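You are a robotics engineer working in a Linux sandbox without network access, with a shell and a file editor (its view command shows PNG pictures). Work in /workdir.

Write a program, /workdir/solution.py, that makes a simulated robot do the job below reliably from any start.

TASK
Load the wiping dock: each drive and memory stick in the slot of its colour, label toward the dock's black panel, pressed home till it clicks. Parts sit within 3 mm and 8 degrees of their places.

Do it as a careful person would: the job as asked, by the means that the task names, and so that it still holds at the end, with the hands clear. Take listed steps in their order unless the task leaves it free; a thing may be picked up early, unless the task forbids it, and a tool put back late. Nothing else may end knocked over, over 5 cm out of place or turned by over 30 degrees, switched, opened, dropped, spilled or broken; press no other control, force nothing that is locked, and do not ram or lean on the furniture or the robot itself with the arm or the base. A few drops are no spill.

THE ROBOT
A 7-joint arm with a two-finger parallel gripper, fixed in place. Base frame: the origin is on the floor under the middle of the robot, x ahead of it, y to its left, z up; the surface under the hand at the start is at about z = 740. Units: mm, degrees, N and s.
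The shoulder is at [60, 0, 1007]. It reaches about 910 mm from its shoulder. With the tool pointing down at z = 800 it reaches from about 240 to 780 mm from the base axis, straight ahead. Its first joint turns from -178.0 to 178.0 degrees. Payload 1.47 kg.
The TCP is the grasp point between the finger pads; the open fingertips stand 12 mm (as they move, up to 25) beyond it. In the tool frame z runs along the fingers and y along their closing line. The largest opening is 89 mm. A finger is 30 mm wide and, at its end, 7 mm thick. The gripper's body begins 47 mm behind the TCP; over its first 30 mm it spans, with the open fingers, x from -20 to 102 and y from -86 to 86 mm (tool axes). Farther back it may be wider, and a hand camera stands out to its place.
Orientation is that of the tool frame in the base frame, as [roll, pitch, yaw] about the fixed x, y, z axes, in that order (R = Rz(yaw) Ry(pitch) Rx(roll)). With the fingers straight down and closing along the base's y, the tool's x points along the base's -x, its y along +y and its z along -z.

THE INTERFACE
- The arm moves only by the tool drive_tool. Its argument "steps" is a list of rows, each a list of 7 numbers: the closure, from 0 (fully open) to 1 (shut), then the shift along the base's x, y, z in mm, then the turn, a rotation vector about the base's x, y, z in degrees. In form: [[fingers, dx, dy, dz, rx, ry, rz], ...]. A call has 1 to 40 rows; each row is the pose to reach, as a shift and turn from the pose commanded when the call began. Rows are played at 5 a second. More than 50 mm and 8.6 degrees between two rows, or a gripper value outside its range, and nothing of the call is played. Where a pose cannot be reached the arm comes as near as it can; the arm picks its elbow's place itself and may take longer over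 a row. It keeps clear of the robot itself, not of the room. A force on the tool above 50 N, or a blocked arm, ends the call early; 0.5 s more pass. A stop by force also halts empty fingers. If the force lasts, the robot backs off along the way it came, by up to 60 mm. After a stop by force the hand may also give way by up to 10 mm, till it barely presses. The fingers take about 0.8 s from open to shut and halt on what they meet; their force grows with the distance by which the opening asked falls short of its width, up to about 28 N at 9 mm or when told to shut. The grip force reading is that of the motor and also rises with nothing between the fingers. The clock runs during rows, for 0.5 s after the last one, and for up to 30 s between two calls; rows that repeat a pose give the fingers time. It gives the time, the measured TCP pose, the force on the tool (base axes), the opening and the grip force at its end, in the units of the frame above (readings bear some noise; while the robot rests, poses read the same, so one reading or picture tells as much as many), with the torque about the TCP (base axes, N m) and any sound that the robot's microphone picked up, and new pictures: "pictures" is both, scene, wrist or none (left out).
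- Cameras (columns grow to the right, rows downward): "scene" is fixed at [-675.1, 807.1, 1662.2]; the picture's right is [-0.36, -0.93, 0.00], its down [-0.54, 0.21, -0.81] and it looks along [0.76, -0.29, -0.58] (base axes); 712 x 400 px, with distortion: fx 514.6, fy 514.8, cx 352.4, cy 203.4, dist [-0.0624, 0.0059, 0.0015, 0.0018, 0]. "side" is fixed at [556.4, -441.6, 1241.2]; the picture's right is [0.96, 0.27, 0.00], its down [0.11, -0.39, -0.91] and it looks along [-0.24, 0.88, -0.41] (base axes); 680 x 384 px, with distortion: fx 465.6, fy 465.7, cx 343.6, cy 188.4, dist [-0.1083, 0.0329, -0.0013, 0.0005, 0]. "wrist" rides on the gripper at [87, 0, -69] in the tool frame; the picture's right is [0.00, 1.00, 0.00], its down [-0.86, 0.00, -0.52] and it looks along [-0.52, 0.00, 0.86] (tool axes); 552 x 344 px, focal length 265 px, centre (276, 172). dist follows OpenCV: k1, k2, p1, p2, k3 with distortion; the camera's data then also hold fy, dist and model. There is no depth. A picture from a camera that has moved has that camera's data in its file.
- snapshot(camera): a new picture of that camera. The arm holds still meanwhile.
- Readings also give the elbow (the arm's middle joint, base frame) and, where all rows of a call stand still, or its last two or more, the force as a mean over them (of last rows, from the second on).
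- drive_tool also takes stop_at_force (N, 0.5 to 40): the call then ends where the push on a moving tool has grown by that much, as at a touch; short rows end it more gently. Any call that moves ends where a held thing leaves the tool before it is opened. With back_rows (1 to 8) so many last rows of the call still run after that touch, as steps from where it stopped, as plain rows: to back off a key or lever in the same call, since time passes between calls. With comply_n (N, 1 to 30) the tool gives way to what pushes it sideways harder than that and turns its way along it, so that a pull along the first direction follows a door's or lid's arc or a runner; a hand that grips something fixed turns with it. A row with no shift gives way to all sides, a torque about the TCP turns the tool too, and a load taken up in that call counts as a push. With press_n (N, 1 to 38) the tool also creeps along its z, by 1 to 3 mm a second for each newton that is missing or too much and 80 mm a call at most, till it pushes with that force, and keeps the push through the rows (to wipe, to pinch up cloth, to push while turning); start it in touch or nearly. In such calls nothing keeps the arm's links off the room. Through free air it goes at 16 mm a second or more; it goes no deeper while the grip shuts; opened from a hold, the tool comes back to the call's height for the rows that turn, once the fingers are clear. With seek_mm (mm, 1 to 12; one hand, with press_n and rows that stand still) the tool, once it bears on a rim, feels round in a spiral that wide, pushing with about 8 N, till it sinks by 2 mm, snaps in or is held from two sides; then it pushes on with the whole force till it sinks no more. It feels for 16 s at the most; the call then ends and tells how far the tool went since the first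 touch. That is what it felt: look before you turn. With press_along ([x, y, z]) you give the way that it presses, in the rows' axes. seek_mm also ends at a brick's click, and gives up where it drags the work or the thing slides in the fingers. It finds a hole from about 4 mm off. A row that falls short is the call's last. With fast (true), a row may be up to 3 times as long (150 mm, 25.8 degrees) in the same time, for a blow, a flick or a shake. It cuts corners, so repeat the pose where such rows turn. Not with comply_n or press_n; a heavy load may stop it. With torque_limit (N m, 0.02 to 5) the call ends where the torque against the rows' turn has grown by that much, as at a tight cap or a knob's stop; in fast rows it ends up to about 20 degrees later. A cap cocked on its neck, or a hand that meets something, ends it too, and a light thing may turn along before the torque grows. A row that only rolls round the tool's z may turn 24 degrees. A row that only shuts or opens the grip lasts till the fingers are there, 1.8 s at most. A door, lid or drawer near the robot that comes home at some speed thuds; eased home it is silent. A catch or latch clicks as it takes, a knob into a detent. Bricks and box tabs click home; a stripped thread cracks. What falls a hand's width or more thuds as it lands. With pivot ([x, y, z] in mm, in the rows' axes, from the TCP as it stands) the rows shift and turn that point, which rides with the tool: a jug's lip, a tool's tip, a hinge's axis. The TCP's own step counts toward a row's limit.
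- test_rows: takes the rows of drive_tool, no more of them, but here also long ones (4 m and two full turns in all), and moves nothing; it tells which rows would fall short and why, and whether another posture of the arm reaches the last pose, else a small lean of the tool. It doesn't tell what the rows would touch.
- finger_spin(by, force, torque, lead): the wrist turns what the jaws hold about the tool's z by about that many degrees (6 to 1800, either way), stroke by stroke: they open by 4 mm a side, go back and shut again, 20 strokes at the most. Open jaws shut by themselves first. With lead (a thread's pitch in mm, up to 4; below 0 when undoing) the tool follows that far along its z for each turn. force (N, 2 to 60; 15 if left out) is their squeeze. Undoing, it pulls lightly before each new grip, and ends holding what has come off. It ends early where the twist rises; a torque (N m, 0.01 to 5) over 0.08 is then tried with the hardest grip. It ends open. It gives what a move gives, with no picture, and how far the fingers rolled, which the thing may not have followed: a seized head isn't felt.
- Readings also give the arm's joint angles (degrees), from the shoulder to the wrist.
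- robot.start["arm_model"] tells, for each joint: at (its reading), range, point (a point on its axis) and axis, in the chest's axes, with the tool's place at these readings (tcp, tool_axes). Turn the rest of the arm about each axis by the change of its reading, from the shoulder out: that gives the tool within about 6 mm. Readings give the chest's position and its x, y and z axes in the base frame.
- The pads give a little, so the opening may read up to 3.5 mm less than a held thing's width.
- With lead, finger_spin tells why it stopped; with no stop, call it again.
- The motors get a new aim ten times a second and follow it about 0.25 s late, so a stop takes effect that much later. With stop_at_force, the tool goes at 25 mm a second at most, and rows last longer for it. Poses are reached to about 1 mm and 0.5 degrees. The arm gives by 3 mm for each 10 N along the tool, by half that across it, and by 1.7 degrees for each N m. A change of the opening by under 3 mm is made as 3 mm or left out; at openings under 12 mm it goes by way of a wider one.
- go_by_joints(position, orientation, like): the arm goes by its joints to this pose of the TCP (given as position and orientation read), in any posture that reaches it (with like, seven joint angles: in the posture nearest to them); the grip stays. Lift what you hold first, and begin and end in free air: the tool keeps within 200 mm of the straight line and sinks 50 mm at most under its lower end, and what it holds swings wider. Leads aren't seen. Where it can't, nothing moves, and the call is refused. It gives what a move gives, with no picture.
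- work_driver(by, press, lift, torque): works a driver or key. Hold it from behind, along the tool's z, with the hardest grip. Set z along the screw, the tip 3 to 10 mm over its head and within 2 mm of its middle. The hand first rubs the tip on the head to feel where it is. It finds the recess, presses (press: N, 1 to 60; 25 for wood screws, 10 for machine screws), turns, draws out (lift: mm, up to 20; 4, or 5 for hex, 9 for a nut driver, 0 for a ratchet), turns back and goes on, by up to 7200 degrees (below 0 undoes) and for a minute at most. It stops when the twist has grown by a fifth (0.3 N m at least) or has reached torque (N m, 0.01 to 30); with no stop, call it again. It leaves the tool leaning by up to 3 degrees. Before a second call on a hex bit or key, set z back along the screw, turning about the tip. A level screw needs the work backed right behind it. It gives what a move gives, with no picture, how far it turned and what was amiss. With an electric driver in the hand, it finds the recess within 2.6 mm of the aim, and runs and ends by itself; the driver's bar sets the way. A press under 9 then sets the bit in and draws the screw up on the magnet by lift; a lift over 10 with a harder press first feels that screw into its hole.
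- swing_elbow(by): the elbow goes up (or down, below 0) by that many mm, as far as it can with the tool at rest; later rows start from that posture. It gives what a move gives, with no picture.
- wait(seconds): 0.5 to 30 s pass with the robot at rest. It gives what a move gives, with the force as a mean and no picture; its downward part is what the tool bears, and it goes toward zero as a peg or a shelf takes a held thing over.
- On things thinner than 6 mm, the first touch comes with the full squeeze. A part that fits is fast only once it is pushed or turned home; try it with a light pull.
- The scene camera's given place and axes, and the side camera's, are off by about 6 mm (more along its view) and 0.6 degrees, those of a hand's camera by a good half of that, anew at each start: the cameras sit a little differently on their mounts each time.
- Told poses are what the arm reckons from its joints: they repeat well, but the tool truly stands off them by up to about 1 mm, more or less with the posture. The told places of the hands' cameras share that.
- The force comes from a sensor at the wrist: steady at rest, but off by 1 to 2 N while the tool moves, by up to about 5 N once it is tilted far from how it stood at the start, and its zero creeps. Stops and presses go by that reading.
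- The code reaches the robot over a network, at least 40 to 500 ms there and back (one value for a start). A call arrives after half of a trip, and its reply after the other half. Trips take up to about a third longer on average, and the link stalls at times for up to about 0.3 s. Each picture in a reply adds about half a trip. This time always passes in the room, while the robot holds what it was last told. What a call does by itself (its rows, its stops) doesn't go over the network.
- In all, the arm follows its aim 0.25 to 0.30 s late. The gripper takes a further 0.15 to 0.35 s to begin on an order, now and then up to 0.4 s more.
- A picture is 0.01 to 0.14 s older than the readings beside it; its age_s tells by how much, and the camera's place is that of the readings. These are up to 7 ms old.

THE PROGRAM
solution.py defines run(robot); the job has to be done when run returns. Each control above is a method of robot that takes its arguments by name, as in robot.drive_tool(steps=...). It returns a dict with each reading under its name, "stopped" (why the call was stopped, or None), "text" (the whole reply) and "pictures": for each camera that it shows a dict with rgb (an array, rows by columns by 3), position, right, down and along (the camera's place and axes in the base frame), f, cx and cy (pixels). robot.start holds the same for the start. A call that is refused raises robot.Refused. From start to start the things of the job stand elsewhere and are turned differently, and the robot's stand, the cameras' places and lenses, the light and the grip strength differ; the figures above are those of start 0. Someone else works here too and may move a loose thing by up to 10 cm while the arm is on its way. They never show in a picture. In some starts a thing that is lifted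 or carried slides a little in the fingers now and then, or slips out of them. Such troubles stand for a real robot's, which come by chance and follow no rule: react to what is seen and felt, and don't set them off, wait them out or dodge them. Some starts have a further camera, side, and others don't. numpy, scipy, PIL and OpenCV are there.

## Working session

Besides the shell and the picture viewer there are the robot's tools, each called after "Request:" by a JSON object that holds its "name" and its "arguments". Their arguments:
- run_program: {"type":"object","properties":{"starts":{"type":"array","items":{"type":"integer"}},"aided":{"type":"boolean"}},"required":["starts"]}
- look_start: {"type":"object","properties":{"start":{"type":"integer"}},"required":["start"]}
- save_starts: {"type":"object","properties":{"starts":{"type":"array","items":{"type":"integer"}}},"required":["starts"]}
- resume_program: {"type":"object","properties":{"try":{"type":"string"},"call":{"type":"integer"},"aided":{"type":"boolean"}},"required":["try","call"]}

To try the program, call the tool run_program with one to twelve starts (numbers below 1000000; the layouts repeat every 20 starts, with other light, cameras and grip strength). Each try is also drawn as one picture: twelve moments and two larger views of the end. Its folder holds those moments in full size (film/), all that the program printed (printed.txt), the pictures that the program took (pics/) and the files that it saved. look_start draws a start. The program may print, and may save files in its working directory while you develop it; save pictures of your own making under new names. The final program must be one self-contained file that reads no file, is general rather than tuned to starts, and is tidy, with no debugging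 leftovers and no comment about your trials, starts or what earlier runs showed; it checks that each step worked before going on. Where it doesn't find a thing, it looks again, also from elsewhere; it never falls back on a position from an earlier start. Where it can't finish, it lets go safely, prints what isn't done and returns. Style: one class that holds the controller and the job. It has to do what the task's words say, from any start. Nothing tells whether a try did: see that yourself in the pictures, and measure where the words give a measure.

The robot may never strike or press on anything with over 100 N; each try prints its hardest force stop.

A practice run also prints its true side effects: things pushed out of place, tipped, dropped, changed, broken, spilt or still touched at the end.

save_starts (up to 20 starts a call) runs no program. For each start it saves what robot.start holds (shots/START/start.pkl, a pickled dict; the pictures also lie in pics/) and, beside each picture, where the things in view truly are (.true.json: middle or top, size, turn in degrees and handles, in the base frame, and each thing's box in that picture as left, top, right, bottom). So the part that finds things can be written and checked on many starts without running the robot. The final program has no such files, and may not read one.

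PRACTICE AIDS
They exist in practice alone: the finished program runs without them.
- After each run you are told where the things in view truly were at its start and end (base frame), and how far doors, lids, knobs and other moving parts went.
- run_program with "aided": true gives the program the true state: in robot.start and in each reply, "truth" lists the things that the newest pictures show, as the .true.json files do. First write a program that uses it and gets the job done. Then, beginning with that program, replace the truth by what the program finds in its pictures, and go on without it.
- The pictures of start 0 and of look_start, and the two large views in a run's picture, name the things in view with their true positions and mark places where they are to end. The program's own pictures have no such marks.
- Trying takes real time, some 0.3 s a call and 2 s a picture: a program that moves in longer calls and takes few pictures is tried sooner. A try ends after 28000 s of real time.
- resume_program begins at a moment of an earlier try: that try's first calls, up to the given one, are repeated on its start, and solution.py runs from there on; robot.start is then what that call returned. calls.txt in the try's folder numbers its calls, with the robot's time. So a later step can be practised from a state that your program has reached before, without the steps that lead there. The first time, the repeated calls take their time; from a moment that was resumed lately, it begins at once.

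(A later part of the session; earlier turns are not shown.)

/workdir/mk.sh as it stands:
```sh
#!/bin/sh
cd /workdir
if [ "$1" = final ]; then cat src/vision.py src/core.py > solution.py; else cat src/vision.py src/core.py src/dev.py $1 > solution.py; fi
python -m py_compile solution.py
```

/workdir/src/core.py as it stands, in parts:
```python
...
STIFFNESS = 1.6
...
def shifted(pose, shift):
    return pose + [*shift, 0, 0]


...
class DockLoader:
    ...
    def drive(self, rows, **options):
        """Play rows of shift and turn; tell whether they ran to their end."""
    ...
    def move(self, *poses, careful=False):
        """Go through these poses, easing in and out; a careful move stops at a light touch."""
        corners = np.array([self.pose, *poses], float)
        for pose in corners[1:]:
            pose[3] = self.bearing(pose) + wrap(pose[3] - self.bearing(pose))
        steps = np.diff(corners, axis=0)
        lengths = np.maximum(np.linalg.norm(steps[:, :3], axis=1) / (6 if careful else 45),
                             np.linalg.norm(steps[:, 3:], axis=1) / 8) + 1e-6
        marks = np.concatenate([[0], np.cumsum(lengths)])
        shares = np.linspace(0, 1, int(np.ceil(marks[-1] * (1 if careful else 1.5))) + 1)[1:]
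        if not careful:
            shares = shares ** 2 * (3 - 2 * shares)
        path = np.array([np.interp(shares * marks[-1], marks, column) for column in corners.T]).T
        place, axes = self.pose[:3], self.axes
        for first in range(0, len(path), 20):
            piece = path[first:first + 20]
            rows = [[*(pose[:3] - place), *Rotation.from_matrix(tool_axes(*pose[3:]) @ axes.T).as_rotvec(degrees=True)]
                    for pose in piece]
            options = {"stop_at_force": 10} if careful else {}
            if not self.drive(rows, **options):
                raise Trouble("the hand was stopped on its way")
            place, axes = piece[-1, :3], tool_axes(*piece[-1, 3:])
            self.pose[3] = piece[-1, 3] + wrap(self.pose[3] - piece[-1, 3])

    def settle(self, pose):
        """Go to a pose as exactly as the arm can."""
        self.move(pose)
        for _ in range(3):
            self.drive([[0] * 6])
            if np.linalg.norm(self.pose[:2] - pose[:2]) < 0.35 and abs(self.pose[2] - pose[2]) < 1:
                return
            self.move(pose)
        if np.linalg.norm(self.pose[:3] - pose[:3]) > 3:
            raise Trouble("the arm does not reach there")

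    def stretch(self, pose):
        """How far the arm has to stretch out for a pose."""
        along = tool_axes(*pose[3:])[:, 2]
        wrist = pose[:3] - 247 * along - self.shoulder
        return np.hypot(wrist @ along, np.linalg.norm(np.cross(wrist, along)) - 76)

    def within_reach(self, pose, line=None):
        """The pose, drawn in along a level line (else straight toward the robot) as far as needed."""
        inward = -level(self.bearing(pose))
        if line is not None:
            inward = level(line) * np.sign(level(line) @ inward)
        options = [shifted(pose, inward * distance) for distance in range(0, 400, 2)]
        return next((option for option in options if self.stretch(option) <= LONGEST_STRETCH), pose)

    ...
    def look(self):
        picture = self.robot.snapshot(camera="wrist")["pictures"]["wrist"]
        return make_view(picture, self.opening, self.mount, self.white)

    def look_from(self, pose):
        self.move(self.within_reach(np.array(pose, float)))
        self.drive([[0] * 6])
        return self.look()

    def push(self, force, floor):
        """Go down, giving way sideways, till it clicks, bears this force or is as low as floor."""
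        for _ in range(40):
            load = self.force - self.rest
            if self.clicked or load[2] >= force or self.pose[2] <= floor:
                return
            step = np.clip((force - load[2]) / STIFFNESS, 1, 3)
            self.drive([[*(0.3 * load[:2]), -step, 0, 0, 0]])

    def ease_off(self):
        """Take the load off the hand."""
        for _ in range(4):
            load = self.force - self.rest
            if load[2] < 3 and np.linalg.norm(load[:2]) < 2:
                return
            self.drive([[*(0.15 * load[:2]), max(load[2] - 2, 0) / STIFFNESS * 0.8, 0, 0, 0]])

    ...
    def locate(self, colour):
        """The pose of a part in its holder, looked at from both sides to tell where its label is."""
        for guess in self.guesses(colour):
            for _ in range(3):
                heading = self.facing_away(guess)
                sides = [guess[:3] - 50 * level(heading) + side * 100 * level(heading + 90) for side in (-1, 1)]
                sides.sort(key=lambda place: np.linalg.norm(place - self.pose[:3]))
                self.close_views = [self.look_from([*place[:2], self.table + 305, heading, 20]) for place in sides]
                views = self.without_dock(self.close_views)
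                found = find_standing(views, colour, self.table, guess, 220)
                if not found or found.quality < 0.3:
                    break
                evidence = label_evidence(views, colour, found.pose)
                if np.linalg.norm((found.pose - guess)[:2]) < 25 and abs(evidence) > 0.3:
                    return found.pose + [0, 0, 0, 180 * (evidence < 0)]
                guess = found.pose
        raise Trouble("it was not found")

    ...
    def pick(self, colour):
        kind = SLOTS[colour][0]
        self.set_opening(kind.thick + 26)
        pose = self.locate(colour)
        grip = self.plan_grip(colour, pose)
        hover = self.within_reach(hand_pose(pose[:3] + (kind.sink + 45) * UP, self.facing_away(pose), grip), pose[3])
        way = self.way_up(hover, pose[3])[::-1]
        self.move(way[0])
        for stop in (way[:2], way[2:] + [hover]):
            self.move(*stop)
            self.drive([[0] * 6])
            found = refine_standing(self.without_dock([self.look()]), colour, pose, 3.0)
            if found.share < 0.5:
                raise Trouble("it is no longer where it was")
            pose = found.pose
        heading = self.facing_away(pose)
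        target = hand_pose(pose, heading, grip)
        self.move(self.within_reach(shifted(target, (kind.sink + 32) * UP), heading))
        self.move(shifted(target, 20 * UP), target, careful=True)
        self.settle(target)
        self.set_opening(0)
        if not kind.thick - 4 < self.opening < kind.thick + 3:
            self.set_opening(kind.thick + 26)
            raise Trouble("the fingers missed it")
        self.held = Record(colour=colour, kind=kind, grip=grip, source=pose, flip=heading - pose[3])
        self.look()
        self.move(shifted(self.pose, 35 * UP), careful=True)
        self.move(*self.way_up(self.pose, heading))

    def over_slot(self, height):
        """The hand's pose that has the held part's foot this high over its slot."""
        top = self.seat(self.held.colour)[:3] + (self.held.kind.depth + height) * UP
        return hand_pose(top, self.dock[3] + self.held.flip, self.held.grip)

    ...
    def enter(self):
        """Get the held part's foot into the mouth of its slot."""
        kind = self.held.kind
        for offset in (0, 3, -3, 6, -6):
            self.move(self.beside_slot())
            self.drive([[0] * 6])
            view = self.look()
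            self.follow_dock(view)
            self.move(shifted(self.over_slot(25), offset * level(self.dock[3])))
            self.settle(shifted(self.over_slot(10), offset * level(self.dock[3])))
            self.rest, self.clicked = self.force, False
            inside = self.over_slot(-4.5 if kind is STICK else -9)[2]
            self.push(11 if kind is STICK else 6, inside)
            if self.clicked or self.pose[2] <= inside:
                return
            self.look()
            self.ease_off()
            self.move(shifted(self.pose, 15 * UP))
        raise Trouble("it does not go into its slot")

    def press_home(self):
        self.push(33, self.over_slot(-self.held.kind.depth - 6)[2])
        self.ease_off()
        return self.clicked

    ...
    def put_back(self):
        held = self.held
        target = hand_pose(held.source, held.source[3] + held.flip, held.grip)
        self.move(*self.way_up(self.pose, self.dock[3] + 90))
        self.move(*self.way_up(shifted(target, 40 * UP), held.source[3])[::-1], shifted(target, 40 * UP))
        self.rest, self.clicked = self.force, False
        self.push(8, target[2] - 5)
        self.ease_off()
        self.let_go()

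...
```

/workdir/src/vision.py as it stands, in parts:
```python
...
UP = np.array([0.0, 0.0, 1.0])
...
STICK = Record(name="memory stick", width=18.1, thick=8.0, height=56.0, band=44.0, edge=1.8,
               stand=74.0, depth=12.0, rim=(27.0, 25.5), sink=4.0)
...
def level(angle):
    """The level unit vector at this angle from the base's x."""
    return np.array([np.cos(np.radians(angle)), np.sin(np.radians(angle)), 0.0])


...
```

View /workdir/pics/a.png

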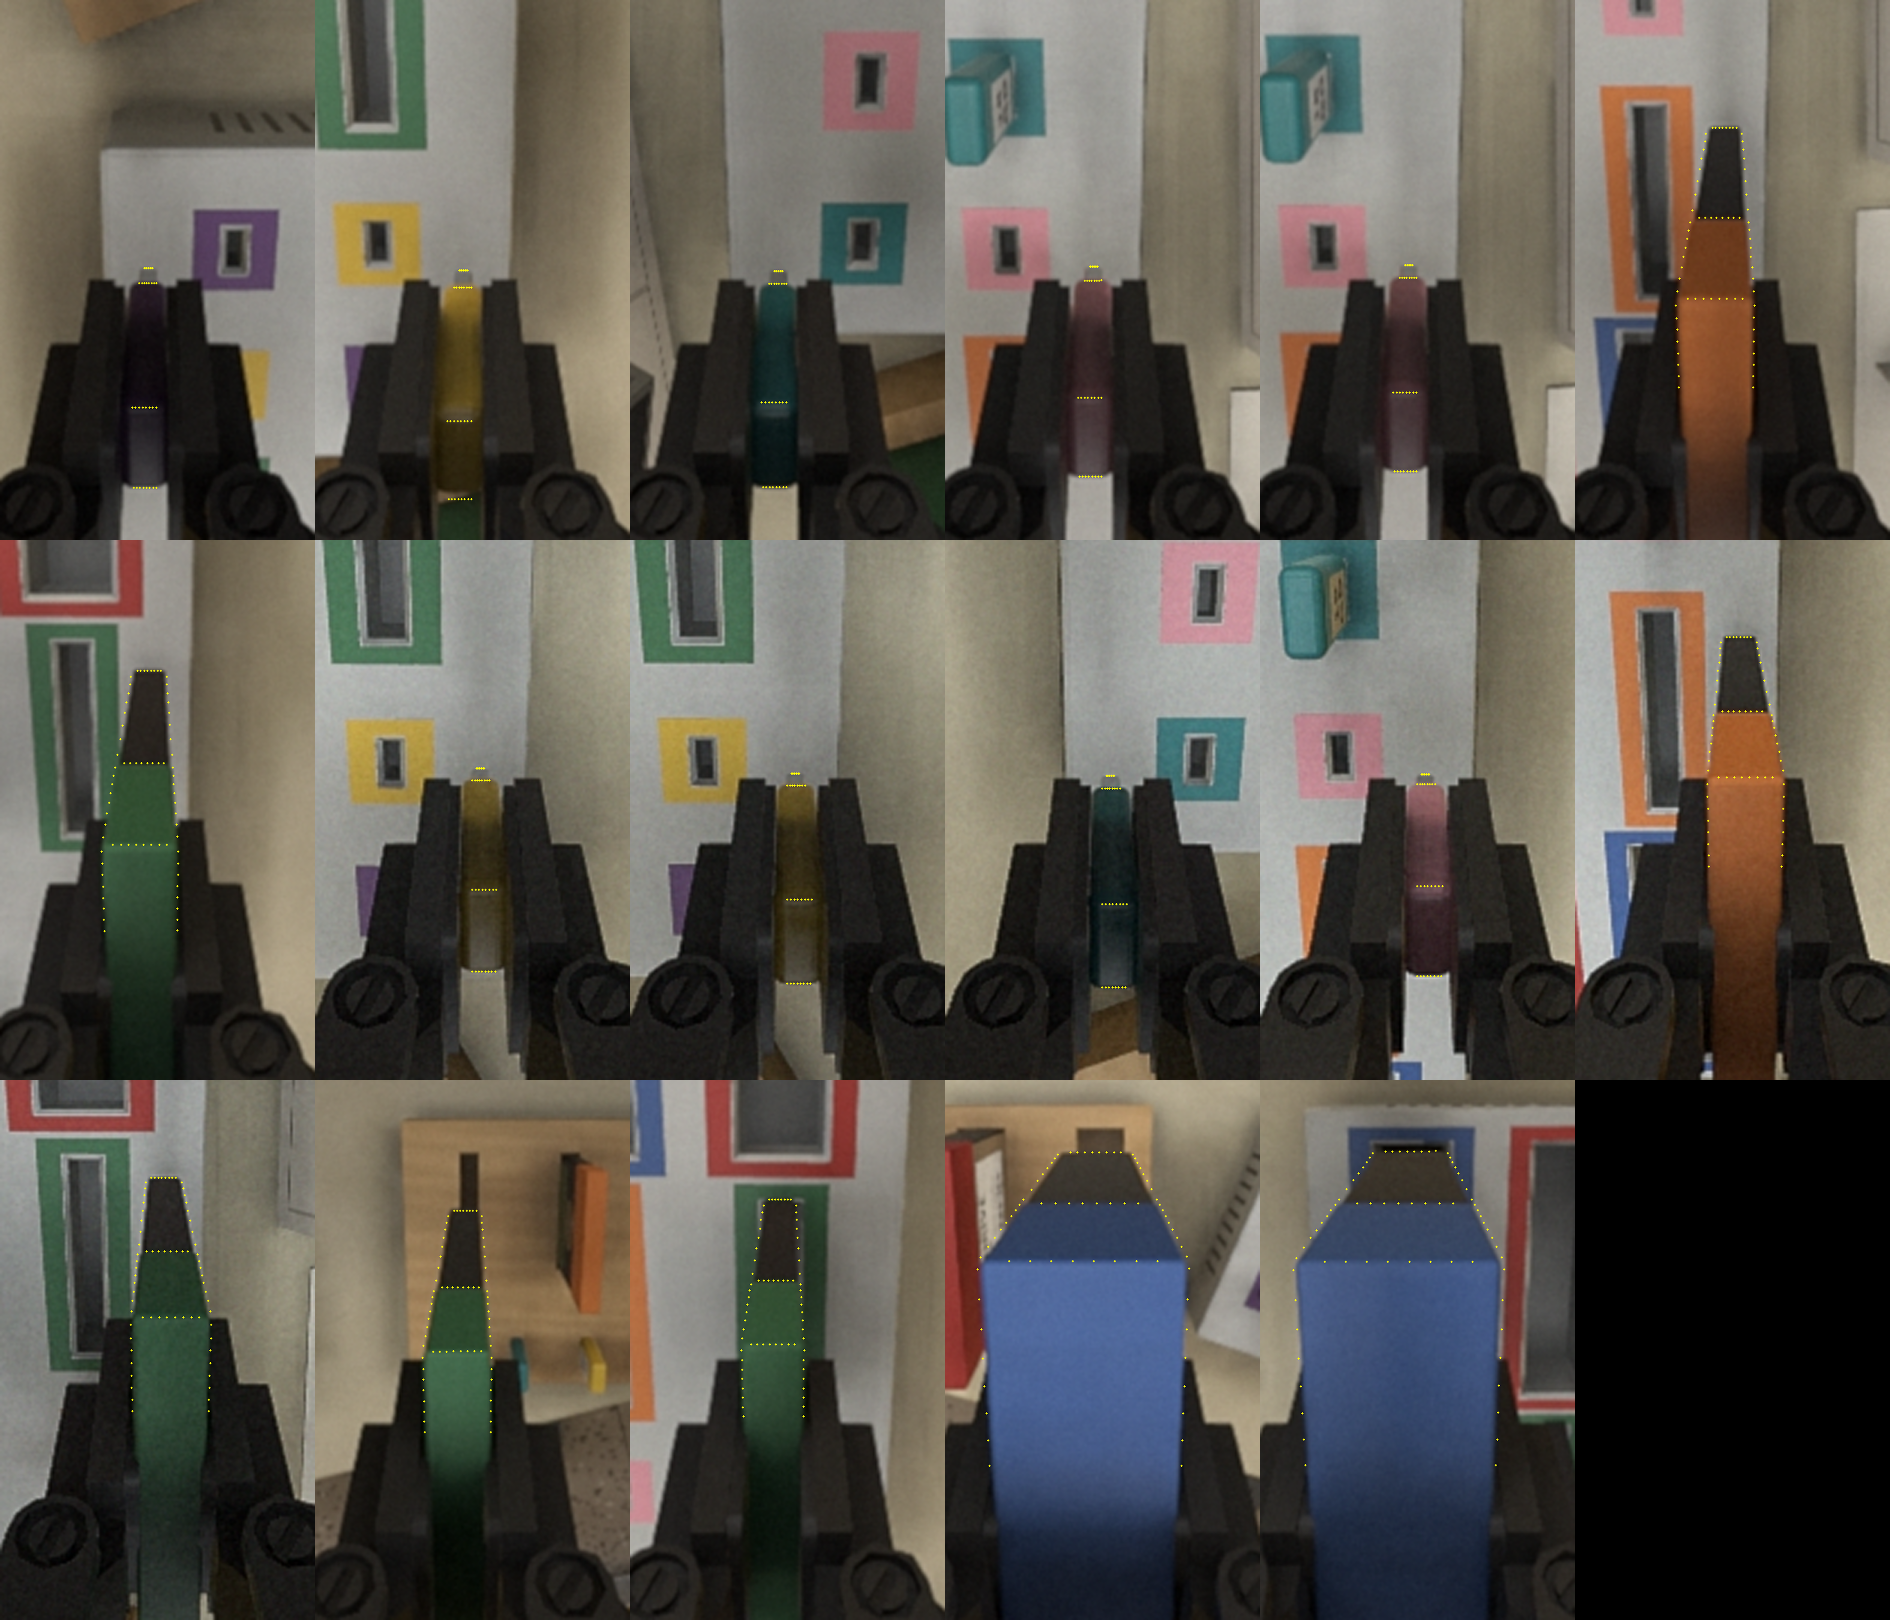

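```bash
cd /workdir && python - <<'EOF'
s=open('src/core.py').read()
def rep(a,b):
    global s
    assert s.count(a)==1,(s.count(a),a)
    s=s.replace(a,b)
rep('''        path = np.array([np.interp(shares * marks[-1], marks, column) for column in corners.T]).T
''','''        path = np.array([np.interp([*shares * marks[-1], marks[-1]], marks, column) for column in corners.T]).T
''')
i=s.index('    def settle('); j=s.index('    def stretch(')
s=s[:i]+s[j:]
rep('''        self.move(self.within_reach(np.array(pose, float)))
        self.drive([[0] * 6])
''','''        self.move(self.within_reach(np.array(pose, float)))
''')
i=s.index('    def push('); j=s.index('    def ease_off(')
s=s[:i]+'''    def push(self, force, goal):
        """Go down toward goal, giving way sideways, till it clicks or bears this force.

        Returns how far the hand has sunk since it first touched.
        """
        touched = None
        for _ in range(50):
            load = self.force - self.rest
            if touched is None and load[2] > 2:
                touched = self.pose[2]
            if self.clicked or load[2] >= force or self.pose[2] <= goal[2]:
                break
            free = touched is None and np.linalg.norm(load) < 1
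            sideways = 0.4 * (goal - self.pose)[:2] if free else 0.3 * load[:2]
            self.drive([[*sideways, -np.clip((force - load[2]) / STIFFNESS, 1, 3), 0, 0, 0]])
        return 0.0 if touched is None else touched - self.pose[2]

'''+s[j:]
rep('found.quality < 0.3:','found.quality < 0.15:')
rep('''            self.move(*stop)
            self.drive([[0] * 6])
''','''            self.move(*stop)
''')
rep('found.share < 0.5','found.share < 0.3')
rep('''        self.settle(target)
''','')
rep('''        self.move(way[0])
        self.drive([[0] * 6])
''','''        self.move(way[0])
''')
rep('''            self.drive([[0] * 6])
            view = self.look()''','''            view = self.look()''')
rep('''            self.settle(shifted(self.over_slot(10), offset * level(self.dock[3])))
''','')
rep('''            inside = self.over_slot(-4.5 if kind is STICK else -9)[2]
            self.push(11 if kind is STICK else 6, inside)
            if self.clicked or self.pose[2] <= inside:
''','''            goal = shifted(self.over_slot(-4.5 if kind is STICK else -9), offset * level(self.dock[3]))
            sunk = self.push(11 if kind is STICK else 6, goal)
            if self.clicked or self.pose[2] <= goal[2] or (kind is STICK and sunk > 3):
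''')
rep('self.push(33, self.over_slot(-self.held.kind.depth - 6)[2])','self.push(33, shifted(self.pose, -(self.held.kind.depth + 3) * UP))')
rep('self.push(8, target[2] - 5)','self.push(8, shifted(target, -5 * UP))')
open('src/core.py','w').write(s)
EOF
./mk.sh
```

```text
(no output)
```

Request:
{"name": "run_program", "arguments": {"starts": [2,3,4,5,6,7], "aided": true}}

```text
start 2: the program crashed; ended at 667 s after 487 calls; force stops 0; side effects: wd orange is still touched; picture: runs/007_start2/film.png
truly, at the start (base frame, mm): wiping dock middle [348.0, 471.0, 771.0], turned -72.0 degrees; desktop drive middle [137.0, 718.0, 823.0], turned 43.0 degrees; desktop drive middle [185.0, 667.0, 823.0], turned -137.0 degrees; laptop drive middle [570.0, 318.0, 800.0], turned -124.0 degrees; laptop drive middle [620.0, 284.0, 800.0], turned 56.0 degrees; memory stick middle [582.0, 202.0, 786.0], turned -124.0 degrees; memory stick middle [507.0, 252.0, 786.0], turned 56.0 degrees; memory stick middle [619.0, 176.0, 786.0], turned 56.0 degrees; memory stick middle [544.0, 227.0, 786.0], turned -124.0 degrees; drive holder middle [161.0, 693.0, 755.0], turned -47.0 degrees; dock leaflet middle [375.0, 800.0, 873.0], turned -45.0 degrees
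truly, at the end (base frame, mm): wiping dock middle [348.0, 471.0, 771.0], turned -72.0 degrees; desktop drive middle [137.0, 718.0, 823.0], turned 43.0 degrees; desktop drive middle [185.0, 667.0, 823.0], turned -137.0 degrees; laptop drive middle [570.0, 318.0, 800.0], turned -124.0 degrees; laptop drive middle [326.0, 462.0, 855.0], turned -53.0 degrees; memory stick middle [402.0, 404.0, 818.0], turned -71.0 degrees; memory stick middle [417.0, 359.0, 818.0], turned -71.0 degrees; memory stick middle [345.0, 386.0, 818.0], turned -72.0 degrees; memory stick middle [360.0, 340.0, 818.0], turned -72.0 degrees; drive holder middle [161.0, 693.0, 755.0], turned -47.0 degrees; dock leaflet middle [375.0, 800.0, 873.0], turned -45.0 degrees; stick holder middle [595.0, 265.0, 755.0], turned -34.0 degrees; mailer leaflet middle [685.0, 487.0, 873.0], turned 135.0 degrees
truly, parts that move: mailer tuck flap turns from 90 (shut) to 0 (open) degrees: -0 at the start, -0 to -0 on the way, -0 at the end
teal: it does not go into its slot
t 666.3 calls 486
Traceback (most recent call last):
  File "solution.py", line 950, in run
    try: j.run()
         ~~~~~^^
  File "solution.py", line 888, in run
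    self.load(colour)
    ~~~~~~~~~^^^^^^^^
  File "solution.py", line 943, in _load2
    try: return _load(s,c,*a)
                ~~~~~^^^^^^^^
  File "solution.py", line 866, in load
    self.enter()
    ~~~~~~~~~~^^
  File "solution.py", line 827, in enter
    self.move(self.beside_slot())
    ~~~~~~~~~^^^^^^^^^^^^^^^^^^^^
  File "solution.py", line 600, in move
    if not self.drive(rows, **options):
           ~~~~~~~~~~^^^^^^^^^^^^^^^^^
  File "solution.py", line 571, in drive
    reply = self.robot.drive_tool(steps=[[self.closure, *map(float, row)] for row in rows], **options)
  File "solution.py", line 918, in w
    o=getattr(s.r,name)(**kw); s.n+=1; j=_ST['job']
Refused: row 1 steps farther than a row can; nothing moved

start 3: the program ran to its end; ended at 603 s after 460 calls; force stops 0; side effects: none; picture: runs/007_start3/film.png
truly, at the start (base frame, mm): wiping dock middle [401.0, 500.0, 771.0], turned -30.0 degrees; desktop drive middle [162.0, 795.0, 823.0], turned 61.0 degrees; desktop drive middle [223.0, 760.0, 823.0], turned -119.0 degrees; laptop drive middle [592.0, 332.0, 800.0], turned -147.0 degrees; laptop drive middle [625.0, 282.0, 800.0], turned 33.0 degrees; memory stick middle [557.0, 220.0, 786.0], turned -147.0 degrees; memory stick middle [508.0, 295.0, 786.0], turned 33.0 degrees; memory stick middle [582.0, 182.0, 786.0], turned 33.0 degrees; memory stick middle [533.0, 258.0, 786.0], turned -147.0 degrees
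truly, at the end (base frame, mm): wiping dock middle [401.0, 500.0, 771.0], turned -30.0 degrees; desktop drive middle [334.0, 574.0, 836.0], turned -30.0 degrees; desktop drive middle [225.0, 765.0, 823.0], turned -119.0 degrees; laptop drive middle [423.0, 522.0, 824.0], turned -30.0 degrees; laptop drive middle [393.0, 470.0, 824.0], turned -30.0 degrees; memory stick middle [485.0, 486.0, 818.0], turned -30.0 degrees; memory stick middle [527.0, 462.0, 818.0], turned -30.0 degrees; memory stick middle [455.0, 434.0, 818.0], turned -30.0 degrees; memory stick middle [497.0, 410.0, 818.0], turned -30.0 degrees; drive holder middle [193.0, 781.0, 755.0], turned -29.0 degrees; dock leaflet middle [411.0, 835.0, 873.0], turned -45.0 degrees
truly, parts that move: mailer tuck flap turns from 90 (shut) to 0 (open) degrees: -0 at the start, -0 to -0 on the way, -0 at the end; mailer left lid wing turns from 90 (shut) to 0 (open) degrees: 0 at the start, 0 to 0 on the way, 0 at the end; mailer lid turns from 90 (shut) to 0 (open) degrees: -0 at the start, -0 to -0 on the way, -0 at the end
blue: the dock is no longer where it was
blue: the dock is no longer where it was
t 603.2 calls 460

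start 4: the program ran to its end; ended at 736 s after 599 calls; force stops 0; side effects: none; picture: runs/007_start4/film.png
truly, at the start (base frame, mm): wiping dock middle [347.0, 394.0, 771.0], turned 136.0 degrees; desktop drive middle [129.0, 608.0, 823.0], turned 40.0 degrees; desktop drive middle [174.0, 555.0, 823.0], turned -140.0 degrees; laptop drive middle [583.0, 227.0, 800.0], turned -120.0 degrees; laptop drive middle [635.0, 197.0, 800.0], turned 60.0 degrees; memory stick middle [604.0, 111.0, 786.0], turned -120.0 degrees; memory stick middle [525.0, 156.0, 786.0], turned 60.0 degrees; memory stick middle [643.0, 89.0, 786.0], turned 60.0 degrees; memory stick middle [564.0, 134.0, 786.0], turned -120.0 degrees; stick holder middle [611.0, 176.0, 755.0], turned -30.0 degrees
truly, at the end (base frame, mm): wiping dock middle [348.0, 394.0, 771.0], turned 136.0 degrees; desktop drive middle [130.0, 607.0, 823.0], turned 40.0 degrees; desktop drive middle [437.0, 350.0, 836.0], turned 136.0 degrees; laptop drive middle [321.0, 378.0, 824.0], turned 136.0 degrees; laptop drive middle [363.0, 421.0, 824.0], turned 136.0 degrees; memory stick middle [269.0, 428.0, 818.0], turned 136.0 degrees; memory stick middle [235.0, 462.0, 818.0], turned 136.0 degrees; memory stick middle [311.0, 471.0, 818.0], turned 136.0 degrees; memory stick middle [277.0, 505.0, 818.0], turned 136.0 degrees; drive holder middle [151.0, 581.0, 755.0], turned -50.0 degrees; dock leaflet middle [362.0, 719.0, 873.0], turned -47.0 degrees
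truly, parts that move: mailer tuck flap turns from 90 (shut) to 0 (open) degrees: -0 at the start, -0 to -0 on the way, -0 at the end
orange: it does not go into its slot
red: the dock is no longer where it was
red: the dock is no longer where it was
t 736.3 calls 599

start 5: the program ran to its end; ended at 769 s after 453 calls; force stops 0; side effects: none; picture: runs/007_start5/film.png
truly, at the start (base frame, mm): wiping dock middle [321.0, 322.0, 771.0], turned -51.0 degrees; desktop drive middle [76.0, 508.0, 823.0], turned 68.0 degrees; desktop drive middle [141.0, 481.0, 823.0], turned -112.0 degrees; laptop drive middle [490.0, 153.0, 800.0], turned -134.0 degrees; laptop drive middle [533.0, 111.0, 800.0], turned 46.0 degrees; memory stick middle [482.0, 36.0, 786.0], turned -134.0 degrees; memory stick middle [417.0, 99.0, 786.0], turned 46.0 degrees; memory stick middle [514.0, 5.0, 786.0], turned 46.0 degrees; memory stick middle [449.0, 67.0, 786.0], turned -134.0 degrees; mailer leaflet middle [650.0, 311.0, 873.0], turned 135.0 degrees; stick holder middle [505.0, 96.0, 755.0], turned -44.0 degrees
truly, at the end (base frame, mm): wiping dock middle [321.0, 322.0, 771.0], turned -51.0 degrees; desktop drive middle [284.0, 414.0, 836.0], turned -51.0 degrees; desktop drive middle [141.0, 481.0, 823.0], turned -112.0 degrees; laptop drive middle [349.0, 334.0, 824.0], turned -51.0 degrees; laptop drive middle [302.0, 297.0, 824.0], turned -51.0 degrees; memory stick middle [395.0, 278.0, 819.0], turned -51.0 degrees; memory stick middle [424.0, 241.0, 818.0], turned -51.0 degrees; memory stick middle [348.0, 241.0, 818.0], turned -51.0 degrees; memory stick middle [378.0, 203.0, 818.0], turned -51.0 degrees; drive holder middle [109.0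, 493.0, 755.0], turned -22.0 degrees; dock leaflet middle [329.0, 624.0, 873.0], turned -44.0 degrees
truly, parts that move: mailer left lid wing turns from 90 (shut) to 0 (open) degrees: 0 at the start, 0 to 0 on the way, 0 at the end; mailer tuck flap turns from 90 (shut) to 0 (open) degrees: -0 at the start, -0 to -0 on the way, -0 at the end; mailer lid turns from 90 (shut) to 0 (open) degrees: -0 at the start, -0 to -0 on the way, -0 at the end; mailer right lid wing turns from 90 (shut) to 0 (open) degrees: 0 at the start, 0 to 0 on the way, 0 at the end
blue: the dock is no longer where it was
blue: the dock is no longer where it was
t 768.5 calls 453

start 6: the program ran to its end; ended at 692 s after 505 calls; force stops 0; side effects: none; picture: runs/007_start6/film.png
truly, at the start (base frame, mm): wiping dock middle [299.0, 408.0, 771.0], turned -48.0 degrees; desktop drive middle [88.0, 626.0, 823.0], turned 31.0 degrees; desktop drive middle [124.0, 566.0, 823.0], turned -149.0 degrees; laptop drive middle [531.0, 232.0, 800.0], turned -150.0 degrees; laptop drive middle [561.0, 180.0, 800.0], turned 30.0 degrees; memory stick middle [491.0, 122.0, 786.0], turned -150.0 degrees; memory stick middle [446.0, 200.0, 786.0], turned 30.0 degrees; memory stick middle [513.0, 83.0, 786.0], turned 30.0 degrees; memory stick middle [468.0, 161.0, 786.0], turned -150.0 degrees; drive holder middle [106.0, 596.0, 755.0], turned -59.0 degrees; dock leaflet middle [305.0, 729.0, 873.0], turned -45.0 degrees
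truly, at the end (base frame, mm): wiping dock middle [299.0, 408.0, 771.0], turned -48.0 degrees; desktop drive middle [258.0, 498.0, 836.0], turned -48.0 degrees; desktop drive middle [124.0, 566.0, 823.0], turned -149.0 degrees; laptop drive middle [327.0, 422.0, 824.0], turned -48.0 degrees; laptop drive middle [282.0, 382.0, 824.0], turned -48.0 degrees; memory stick middle [375.0, 368.0, 818.0], turned -48.0 degrees; memory stick middle [407.0, 332.0, 818.0], turned -48.0 degrees; memory stick middle [330.0, 328.0, 818.0], turned -49.0 degrees; memory stick middle [362.0, 292.0, 818.0], turned -48.0 degrees; drive holder middle [107.0, 596.0, 755.0], turned -59.0 degrees; dock leaflet middle [305.0, 729.0, 873.0], turned -45.0 degrees
truly, parts that move: mailer left lid wing turns from 90 (shut) to 0 (open) degrees: 0 at the start, 0 to 0 on the way, 0 at the end; mailer tuck flap turns from 90 (shut) to 0 (open) degrees: -0 at the start, -0 to -0 on the way, -0 at the end; mailer lid turns from 90 (shut) to 0 (open) degrees: -0 at the start, -0 to -0 on the way, -0 at the end
blue: the dock is no longer where it was
blue: the dock is no longer where it was
t 692.2 calls 505

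start 7: the program ran to its end; ended at 900 s after 657 calls; force stops 3, the hardest at 54 N; side effects: none; picture: runs/007_start7/film.png
truly, at the start (base frame, mm): wiping dock middle [450.0, 330.0, 771.0], turned -37.0 degrees; desktop drive middle [229.0, 607.0, 823.0], turned 44.0 degrees; desktop drive middle [277.0, 556.0, 823.0], turned -136.0 degrees; laptop drive middle [618.0, 168.0, 800.0], turned -137.0 degrees; laptop drive middle [659.0, 125.0, 800.0], turned 43.0 degrees; memory stick middle [604.0, 52.0, 786.0], turned -137.0 degrees; memory stick middle [542.0, 117.0, 786.0], turned 43.0 degrees; memory stick middle [635.0, 19.0, 786.0], turned 43.0 degrees; memory stick middle [573.0, 85.0, 786.0], turned -137.0 degrees; stick holder middle [630.0, 111.0, 755.0], turned -47.0 degrees; mailer leaflet middle [756.0, 346.0, 873.0], turned 135.0 degrees
truly, at the end (base frame, mm): wiping dock middle [450.0, 330.0, 771.0], turned -36.0 degrees; desktop drive middle [391.0, 411.0, 836.0], turned -36.0 degrees; desktop drive middle [277.0, 558.0, 823.0], turned -136.0 degrees; laptop drive middle [515.0, 385.0, 790.0], turned -39.0 degrees; laptop drive middle [423.0, 312.0, 832.0], turned -36.0 degrees; memory stick middle [532.0, 307.0, 818.0], turned -36.0 degrees; memory stick middle [571.0, 278.0, 818.0], turned -37.0 degrees; memory stick middle [496.0, 259.0, 818.0], turned -37.0 degrees; memory stick middle [535.0, 230.0, 818.0], turned -36.0 degrees; dock leaflet middle [439.0, 657.0, 873.0], turned -45.0 degrees; drive holder middle [253.0, 582.0, 755.0], turned -46.0 degrees
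truly, parts that move: mailer tuck flap turns from 90 (shut) to 0 (open) degrees: -0 at the start, -0 to -0 on the way, -0 at the end; mailer left lid wing turns from 90 (shut) to 0 (open) degrees: 0 at the start, 0 to 0 on the way, 0 at the end; mailer lid turns from 90 (shut) to 0 (open) degrees: -0 at the start, -0 to -0 on the way, -0 at the end; mailer right lid wing turns from 90 (shut) to 0 (open) degrees: 0 at the start, 0 to 0 on the way, 0 at the end
orange: it does not go into its slot
orange: it did not click
green: it did not click
blue: the dock is no longer where it was
blue: the dock is no longer where it was
t 899.4 calls 657
```

```bash
cd /workdir; cat > lg.sh <<'EOF'
#!/bin/sh
# lg.sh run start from to
awk -v a=$3 -v b=$4 '$1+0==$1 {n=$1} n>=a && n<=b' runs/$1_start$2/log.txt | sed 's/_load2\///; s/np.float64//g; s/array//g; s/, / /g; s/\.0\b//g' | cut -c1-${5:-190}
EOF
chmod +x lg.sh; ./lg.sh 007 2 462 490; grep -n "=====\|TROUBLE" runs/007_start7/log.txt | tr '\n' ' '; grep -E "force|block" runs/007_start7/log.txt | cut -c1-330
```

```text
462 641.7 enter/push 1 [325 450.4 907.5] [-173.3 -7.1 -53] F [-0.2 0.7 -1] T [-0.11 -0.02 -0.01] op 9.6 28.5  ['out of reach approached as far as the arm can: row 1 (row 1: joint 1 at its en
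463 643 enter/push 1 [325.1 450.5 903.9] [-173.3 -7.2 -53] F [0 0.4 -0.9] T [-0.07 0 -0.01] op 9.6 27.6  
464 SNAP 69 enter [([326 456 868] -52 8 [815 921])]
465 644.6 enter/move 2 [325 450.5 903.9] [-173.3 -7.1 -53] F [0 0.5 -0.8] T [-0.08 0.01 -0.01] op 9.6 27.8  ['out of reach approached as far as the arm can: row 1 (row 1: joint 1 at its end 
466 645.8 enter/move 5 [325 450.5 903.9] [-173.3 -7.1 -53] F [0 0.5 -0.9] T [-0.07 0.02 -0.01] op 9.6 27.8  ['out of reach approached as far as the arm can: row 1 (row 1: joint 1 at its end 
467 SNAP 70 enter [([326 456 868] -52 8 [815 921])]
   > fit_dock [] {'pose': ([348.48 469.75 802.51 -71.52]) 'mount': ([-0.53 -1.61 -1.11  0.04 -0.23 -0.34]) 'support': 149} 0.1s
468 647.4 enter/move 5 [325 450.5 903.9] [-173.3 -7.1 -53] F [0 0.4 -0.8] T [-0.07 0.01 -0.01] op 9.6 28  ['out of reach approached as far as the arm can: row 1 (row 1: joint 1 at its end (1
469 648.5 enter/push 1 [325.6 450.8 903.9] [-173.3 -7.1 -53] F [-0.1 0.6 -0.7] T [-0.11 -0.01 -0.02] op 9.6 27.8  ['out of reach approached as far as the arm can: row 1 (row 1: joint 1 at it
470 649.6 enter/push 1 [325.6 451.5 903] [-172.6 -6.9 -53.1] F [-0.1 0.5 -0.6] T [-0.09 -0.01 -0.01] op 9.6 27.5  ['out of reach approached as far as the arm can: row 1 (row 1: joint 1 at it
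471 650.6 enter/push 1 [325.5 451.8 902.6] [-172.6 -6.9 -53.6] F [0.1 0.8 -0.7] T [-0.11 0.03 -0.02] op 9.6 27.5  ['out of reach approached as far as the arm can: row 1 (row 1: joint 1 at it
472 651.7 enter/push 1 [325.4 452.2 901.2] [-172.7 -7 -53.6] F [-0.2 0.8 -0.8] T [-0.11 -0.02 -0.02] op 9.6 28.1  ['out of reach approached as far as the arm can: row 1 (row 1: joint 1 at it
473 652.7 enter/push 1 [325.5 452.2 901] [-172.6 -7 -53.6] F [-0.3 0.7 -0.7] T [-0.11 -0.03 -0.02] op 9.6 28.4  ['out of reach approached as far as the arm can: row 1 (row 1: joint 1 at its 
474 653.8 enter/push 1 [325.3 453.2 899.3] [-172.4 -6.5 -53.7] F [-0.1 0.5 -0.9] T [-0.09 -0.01 -0.01] op 9.6 28.2  
475 654.8 enter/push 1 [326.4 453.1 898.6] [-172.4 -6.5 -54.1] F [-0.1 0.5 -0.9] T [-0.08 -0.01 -0.01] op 9.6 28  
476 655.9 enter/push 1 [326.2 454.1 896.8] [-172.4 -6.5 -54.1] F [0 0.4 -1] T [-0.06 0.01 -0.01] op 9.6 28.2  
477 657.1 enter/push 1 [326.2 454.4 895.1] [-171.8 -6.3 -54.7] F [-0.1 0.5 -0.9] T [-0.08 -0.01 -0.01] op 9.6 28.3  
478 658.2 enter/push 1 [325 454.2 894.8] [-171.8 -6.3 -54.7] F [-0.1 0.8 -0.9] T [-0.11 -0.01 -0.02] op 9.6 27.9  ['out of reach approached as far as the arm can: row 1 (row 1: joint 1 at it
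479 659.4 enter/push 1 [325.1 455.2 892.6] [-171.8 -6.3 -54.7] F [0 0.6 -0.8] T [-0.08 0.01 -0.01] op 9.6 27.8  
480 660.4 enter/push 1 [325 455.1 892.6] [-171.8 -6.3 -54.7] F [-0.1 0.7 -0.9] T [-0.11 0 -0.01] op 9.6 27.8  ['out of reach approached as far as the arm can: row 1 (row 1: joint 1 at its en
481 661.5 enter/push 1 [324.3 455.4 890.7] [-171.4 -6 -55.2] F [1 0.7 1.3] T [-0.11 -0.07 0] op 9.6 28.2  
482 662.6 enter/push 1 [324.6 455.8 890.7] [-171.6 -6.1 -55.3] F [-1.1 -0.2 5.8] T [-0.3 -0.02 -0.05] op 9.6 27.7  
483 SNAP 71 enter [([326 462 855] -53 10 [802 909])]
484 664.1 enter/ease_off 1 [324.6 455.7 890.8] [-171.6 -6.1 -55.3] F [0.1 0.3 3] T [-0.21 -0.06 -0.03] op 9.6 28.2  
485 665.2 enter/ease_off 1 [324.6 455.5 890.8] [-171.5 -6 -55.2] F [0.3 0.6 0.9] T [-0.13 -0.06 -0.01] op 9.6 28.4  
486 666.3 enter/move 2 [324.6 455.6 890.8] [-171.6 -6 -55.2] F [0.2 0.3 0.4] T [-0.13 -0.05 -0.01] op 9.6 27.5  ['out of reach approached as far as the arm can: row 1 (row 1: joint 1 at its 
32:===== purple 91:===== yellow 192:===== teal 243:===== pink 294:===== orange 403:TROUBLE orange it does not go into its slot 421:===== orange 489:TROUBLE orange it did not click 491:===== green 580:TROUBLE green it did not click 582:===== red 646:===== blue 669:TROUBLE blue the dock is no longer where it was 695:===== blue 718:TROUBLE blue the dock is no longer where it was 482 654.6 _load2/press_home/push 1 [493.2, 365.2, 859.9] [179.9, -12.2, 143.8] F [-0.8, 0.0, 0.2] T [-0.04, -0.02, -0.03] op 9.6 27.9 stopped in row 1: the force on the tool passed its limit at 54 N (the readings are from after the stop); the commanded pose is now the measured one ['stops so far: 1, the hardest at 54 N', 'stoppe
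494 666.6 _load2/press_home/push 1 [501.4, 371.8, 859.9] [179.0, -11.9, 143.9] F [-1.4, -0.2, 2.2] T [-0.04, 0.01, -0.03] op 9.6 27.8 stopped in row 1: the force on the tool passed its limit at 53 N (the readings are from after the stop); the commanded pose is now the measured one ['stops so far: 2, the hardest at 54 N', 'stoppe
506 678.6 _load2/press_home/push 1 [507.0, 374.9, 859.8] [177.8, -11.7, 144.0] F [-0.3, 0.2, -0.2] T [-0.01, -0.04, -0.01] op 9.6 27.5 stopped in row 1: the force on the tool passed its limit at 53 N (the readings are from after the stop); the commanded pose is now the measured one ['stops so far: 3, the hardest at 54 N', 'stopp
```

```bash
cd /workdir && python - <<'EOF'
import re,glob
for st in range(2,8):
    L=open(f'runs/007_start{st}/calls.txt').read().split('\n')
    print(st,len(L),L[5][:200])
EOF
grep -m2 "out of reach" runs/007_start2/log.txt | cut -c1-600; ./lg.sh 007 7 405 484 150 | grep -v "locate\|>" | head -75
```

```text
2 487 6 13.8 s drive_tool
3 461 6 24.5 s drive_tool
4 600 6 24.4 s drive_tool
5 454 6 17.8 s drive_tool
6 506 6 13.2 s drive_tool
7 658 6 18.6 s drive_tool
4 9.3  0 [199.3, 489.9, 1119.8] [179.9, -19.8, 74.4] F [0.7, 0.2, 0.3] T [-0.04, 0.09, 0.02] op 88.8 0.1  ['out of reach, approached as far as the arm can: row 1']
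352 523.9 _load2/carry/move 20 [363.6, 411.3, 1064.8] [180.0, -12.0, -45.3] F [-0.5, 0.9, -0.8] T [-0.12, -0.07, 0.0] op 9.6 27.7  ['out of reach, approached as far as the arm can: row 18 (row 18: joint 1 at its end (1 is at the shoulder); short by 18.0 mm and 6.0 degrees)']
405 557.4 enter/push 1 [439.6 301.5 880.9] [179.9 -11.8 -36.3] F [0.3 0.1 -1.5] T [-0.05 0.04 -0.03] op 9.6 27.2  
406 558.4 enter/push 1 [438.8 302.2 879.3] [179.9 -12.1 -36.3] F [-1.7 1 0.8] T [-0.08 0.14 -0.05] op 9.6 27.9  
407 559.4 press_home/push 1 [438.5 302.2 879.1] [-179.9 -12.3 -36.4] F [-2.6 0.6 5.6] T [-0.24 0.08 -0.08] op 9.6 27.8  
408 560.4 press_home/push 1 [438.4 302.7 878.9] [-180 -12.6 -36.4] F [-4.4 -0.6 11.1] T [-0.4 0.05 -0.1] op 9.6 27.9  
409 561.4 press_home/push 1 [437.5 303 878.4] [-179.8 -12.9 -36.5] F [-4.6 -1.2 15] T [-0.5 -0.06 -0.09] op 9.6 28.1  
410 562.4 press_home/push 1 [435.6 304 876.4] [-179.6 -13 -36.5] F [-4.4 0.5 15.2] T [-0.44 -0.1 -0.11] op 9.6 28.2  
411 563.4 press_home/push 1 [433.5 305.3 873.6] [-179.4 -12.8 -36.4] F [-5.5 2.7 15.1] T [-0.33 -0.14 -0.12] op 9.6 27.8  
412 564.4 press_home/push 1 [431.3 307.1 870.4] [-179.5 -12.8 -36.4] F [-6.6 3 15.4] T [-0.36 -0.08 -0.14] op 9.6 28.1  
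413 565.4 press_home/push 1 [429.3 308 867.3] [-179.3 -12.8 -36.3] F [-5.1 4 13.5] T [-0.3 -0.11 -0.07] op 9.6 27.9  
414 566.4 press_home/push 1 [427.4 309.4 863.6] [-179.4 -12.7 -36.2] F [-5.9 4.5 13] T [-0.26 -0.06 -0.08] op 9.6 27.7  
415 567.4 press_home/push 1 [426.4 310.3 861.2] [-179.3 -12.7 -36.3] F [-3.9 3.2 14.1] T [-0.28 -0.07 -0.05] op 9.6 28.4  
416 568.4 press_home/push 1 [426.4 310.4 861.2] [-179.4 -12.7 -36.4] F [-4 1 19.9] T [-0.39 0.01 -0.08] op 9.6 27.9  
417 569.4 press_home/push 1 [426.6 310.6 861.1] [-179.3 -12.7 -36.5] F [-4 -1 25.4] T [-0.45 0.1 -0.09] op 9.6 27.3  
418 570.4 press_home/push 1 [425.8 310.8 860.5] [-179.1 -12.8 -36.6] F [-3.2 -1.8 28.7] T [-0.51 0.07 -0.07] op 9.6 27.7  
419 571.4 press_home/push 1 [424.8 311.2 859.5] [-179 -12.6 -36.6] F [-4 -0.7 29.5] T [-0.42 0.08 -0.07] op 9.6 27.7  
420 572.4 press_home/push 1 [423.3 311.6 858.3] [-178.7 -12.7 -36.6] F [-2.8 1.1 28.6] T [-0.33 -0.06 -0.04] op 9.6 28  
421 573.4 press_home/push 1 [422.4 312.4 857] [-178.7 -12.6 -36.5] F [-4.2 1.7 29.1] T [-0.3 0 -0.04] op 9.6 28.3  
422 574.4 press_home/push 1 [420.7 313.4 855.4] [-178.7 -12.7 -36.4] F [-3.8 2.4 29.1] T [-0.26 -0.02 -0.05] op 9.6 28  
423 575.4 press_home/push 1 [418.9 314.4 853.8] [-178.6 -12.6 -36.4] F [-5 3 28.1] T [-0.24 -0.03 -0.05] op 9.6 27.8  
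424 576.5 press_home/push 1 [417 315.8 851.6] [-178.5 -12.5 -36.3] F [-5.1 4.1 26.5] T [-0.24 -0.02 -0.05] op 9.6 27.6  
425 577.5 press_home/push 1 [415 317.7 848.6] [-178.6 -12.4 -36.3] F [-6.5 4.6 27.8] T [-0.21 0.05 -0.07] op 9.6 27.6  
426 578.5 press_home/push 1 [415.2 317.3 847.7] [-178.5 -12.4 -36.5] F [-3.2 1.3 30.1] T [-0.21 0.01 -0.01] op 9.6 26.9  
427 579.5 press_home/ease_off 1 [414.4 316 847.7] [-178.1 -12.3 -36.7] F [8.3 11.8 0.3] T [0.33 -0.28 -0.1] op 9.6 28.8  
428 580.5 press_home/ease_off 1 [414.6 316.3 847.7] [-178.5 -12.3 -36.5] F [4.3 7.5 2.8] T [0.26 -0.25 -0.02] op 9.6 27.8  
429 581.5 press_home/ease_off 1 [414.8 316.5 847.7] [-178.8 -12.3 -36.5] F [3.6 6.4 1.7] T [0.18 -0.2 -0.04] op 9.6 27.8  
430 582.5 press_home/ease_off 1 [415 316.7 847.8] [-179 -12.3 -36.5] F [3.1 5.4 0.9] T [0.11 -0.15 -0.03] op 9.6 28.2  
431 584.7 let_go/set_opening 3 [415.2 316.6 847.8] [-178.9 -12.2 -36.5] F [0.4 0.5 -0.6] T [-0.1 0.02 -0.03] op 23.5 0.1  
432 587.7 let_go/move 10 [412.7 313.1 894] [179.2 -12 -36.1] F [0.3 0.2 -0.5] T [-0.04 0.02 -0.02] op 23.5 0  
433 SNAP 73 let_go 
434 590.3 let_go/move 7 [413.4 313 1064.9] [179.7 -11.9 -36.2] F [0.5 0.2 -0.7] T [-0.04 0.06 -0.02] op 23.5 0  
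TROUBLE orange it did not click
435 591.5 move 2 [413.3 312.8 1065.7] [-179.9 -11.8 -36.3] F [0.3 0.2 -0.8] T [-0.04 0.03 -0.01] op 23.5 0  
===== green
436 593.3 pick/set_opening 3 [413.3 312.9 1065.8] [-179.9 -11.8 -36.3] F [0.2 0.2 -0.8] T [-0.04 0 -0.01] op 35.5 0.2  
441 603 pick/move 5 [617.7 168 1066.3] [179.9 -12.5 43.6] F [0.1 0.2 -0.6] T [-0.01 0 -0.01] op 35.5 0  
442 604.4 pick/move 3 [618.6 168 1037.6] [180 -11.7 43.5] F [0.2 0.3 -0.6] T [-0.03 0.01 -0.01] op 35.5 0  
443 SNAP 76 pick 
444 606.9 pick/move 6 [618.9 168.2 895.7] [179.9 -12.2 43.7] F [0 0.2 -0.5] T [-0.03 -0.02 -0.01] op 35.5 0  
445 SNAP 77 pick 
446 608.6 pick/move 2 [617.8 167.4 883.3] [-180 -11.7 44] F [0.4 0.4 -0.4] T [-0.05 0.04 -0.01] op 35.5 0.1  
447 611.4 pick/move 9 [618.8 168.4 836.3] [-179.9 -11.7 44] F [0 0 -0.4] T [0.01 -0.02 -0.01] op 35.5 0.1  
448 613.4 pick/set_opening 3 [618.8 168.2 836.3] [-179.7 -12.2 43.9] F [-0.2 0.3 -0.2] T [-0.01 0.01 -0.01] op 9.6 28.2  
449 SNAP 78 pick [([618 168 800] -136 0 [750 850])]
450 616.2 pick/move 7 [618.8 168.2 872.4] [179.6 -12 44] F [0.2 -0.1 0] T [-0.03 0.01 -0.03] op 9.6 27.4  
451 618.6 pick/move 8 [619 167.8 1065.3] [-179.8 -12.2 43.9] F [0.4 0.3 -1.5] T [-0.04 0.04 -0.01] op 9.6 27.7  
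452 623.5 carry/move 20 [490.2 371 1065.4] [180 -12.1 143.5] F [-0.1 0.1 -1.6] T [-0.01 0 -0.01] op 9.6 28.4  
453 SNAP 79 carry [([490 370 993] -36 1 [943 1043])]
454 626.2 carry/move 7 [491.8 372 924.2] [179.2 -11.7 143.6] F [-1.3 -0.2 13.3] T [-0.05 0.06 -0.03] op 9.6 27.9  
455 627.4 enter/move 2 [492.9 373 924] [179.2 -11.8 143.6] F [-1.1 0.8 26.1] T [-0.1 -0.03 -0.03] op 9.6 27.5  
456 SNAP 80 enter [([492 370 852] -36 3 [802 902])]
457 629.4 enter/move 3 [474.7 348.6 918.4] [179.2 -11.3 144.4] F [-5.2 -3.4 35.6] T [-0.1 -0.27 0.16] op 11.3 28.1  
458 630.4 enter/push 1 [475.3 349.2 917.5] [179.1 -11.3 144.4] F [-5.5 -3.4 37.9] T [-0.09 -0.26 0.13] op 11.3 27.9  
459 631.4 enter/push 1 [475.1 349.3 915.4] [178.9 -11.3 144.2] F [-5.3 -3.1 39] T [-0.09 -0.33 0.05] op 11.5 27.5  
460 632.4 enter/push 1 [475.8 349.8 914.4] [178.7 -11.3 144.3] F [-5 -2.5 39.3] T [-0.03 -0.4 0.04] op 12 27.4  
461 633.4 enter/push 1 [476.2 350.3 913.9] [178.6 -11.2 144.2] F [-4 -2.8 39.2] T [0.01 -0.44 0.05] op 12 27.4  
462 634.4 enter/push 1 [477.4 351.4 911.6] [178.4 -11.2 144.3] F [-2.6 -1.5 38.1] T [0.09 -0.47 0.05] op 12.5 27.9  
463 635.4 enter/push 1 [478.3 352.5 909.5] [178.1 -11.1 144.4] F [-1.5 -0.3 37.5] T [0.2 -0.55 0.03] op 12.5 27.7  
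464 636.4 enter/push 1 [479.8 354.7 906.9] [177.8 -11.1 144.3] F [0.1 0.8 36.4] T [0.32 -0.63 -0.02] op 12.5 27.7  
465 637.4 enter/push 1 [481.8 356.7 904.1] [177.6 -11.3 144.3] F [0.4 3.2 35.1] T [0.44 -0.63 -0.12] op 12 27.5  
466 638.4 enter/push 1 [484.1 359.5 898.3] [177.5 -11.7 144.4] F [4.9 6.4 30.3] T [0.69 -0.55 0.03] op 10.1 27.6  
467 639.4 enter/push 1 [485.7 361.4 894.8] [178.4 -12.1 144.2] F [2.6 4.5 30.6] T [0.45 -0.19 -0.02] op 9.6 27.5  
468 640.4 enter/push 1 [486.1 361.6 888.6] [179.5 -12.2 143.9] F [1 2 27.6] T [0.19 0.07 -0.03] op 9.6 28.1  
469 641.4 enter/push 1 [487 362.2 885.9] [-180 -12.4 143.8] F [-2.6 -0.5 30.5] T [0 0.23 -0.02] op 9.6 27.8  
470 642.4 enter/push 1 [487.7 362.4 882.7] [-179.9 -12.3 143.8] F [-3.1 -1.2 29.8] T [0 0.2 -0.04] op 9.6 28.2  
471 643.4 enter/push 1 [488.7 363.1 878.4] [-180 -12.3 143.7] F [-1.6 -1 27.9] T [0.04 0.22 -0.04] op 9.6 28.2  
472 644.4 press_home/push 1 [489.8 363.5 876] [-179.8 -12.4 143.7] F [-3.5 -2 30.2] T [0 0.27 -0.07] op 9.6 27.8  
473 645.4 press_home/push 1 [490.1 363.8 872.9] [-179.7 -12.3 143.7] F [-3.3 -2.1 30] T [-0.01 0.21 -0.03] op 9.6 27.7  
474 646.4 press_home/push 1 [490.6 364 868.7] [-179.9 -12.3 143.6] F [-1.4 -1.5 26.4] T [0.01 0.16 -0.11] op 9.6 27.5  
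475 647.4 press_home/push 1 [491.1 364.5 867.1] [-179.5 -12.4 143.5] F [-4.9 -3.1 30.4] T [-0.11 0.32 -0.11] op 9.6 27.3  
476 648.4 press_home/push 1 [491.7 364.6 863.3] [-179.6 -12.4 143.7] F [-4.7 -3.2 30.3] T [-0.05 0.29 -0.02] op 9.6 28.1  
477 649.4 press_home/push 1 [491.9 364.6 860.3] [-179.7 -12.3 143.6] F [-3.1 -3.3 29.2] T [0 0.26 -0.04] op 9.6 28.2  
478 650.4 press_home/push 1 [492 364.8 860.1] [-179.6 -12.3 143.6] F [-5.4 -4.4 33.7] T [-0.1 0.31 -0.06] op 9.6 28.4  
479 651.4 press_home/push 1 [492.1 364.8 860] [-179.7 -12.3 143.7] F [-7 -4.9 38.6] T [-0.14 0.35 -0.03] op 9.6 28  
480 652.4 press_home/push 1 [492.2 364.9 859.9] [-179.7 -12.3 143.7] F [-8.8 -5.9 43.6] T [-0.24 0.41 -0.02] op 9.6 28.4  
481 653.4 press_home/push 1 [492.2 364.7 859.8] [179.9 -12.2 143.8] F [-8 -5.1 46.9] T [-0.24 0.44 0] op 9.6 27.8  
```

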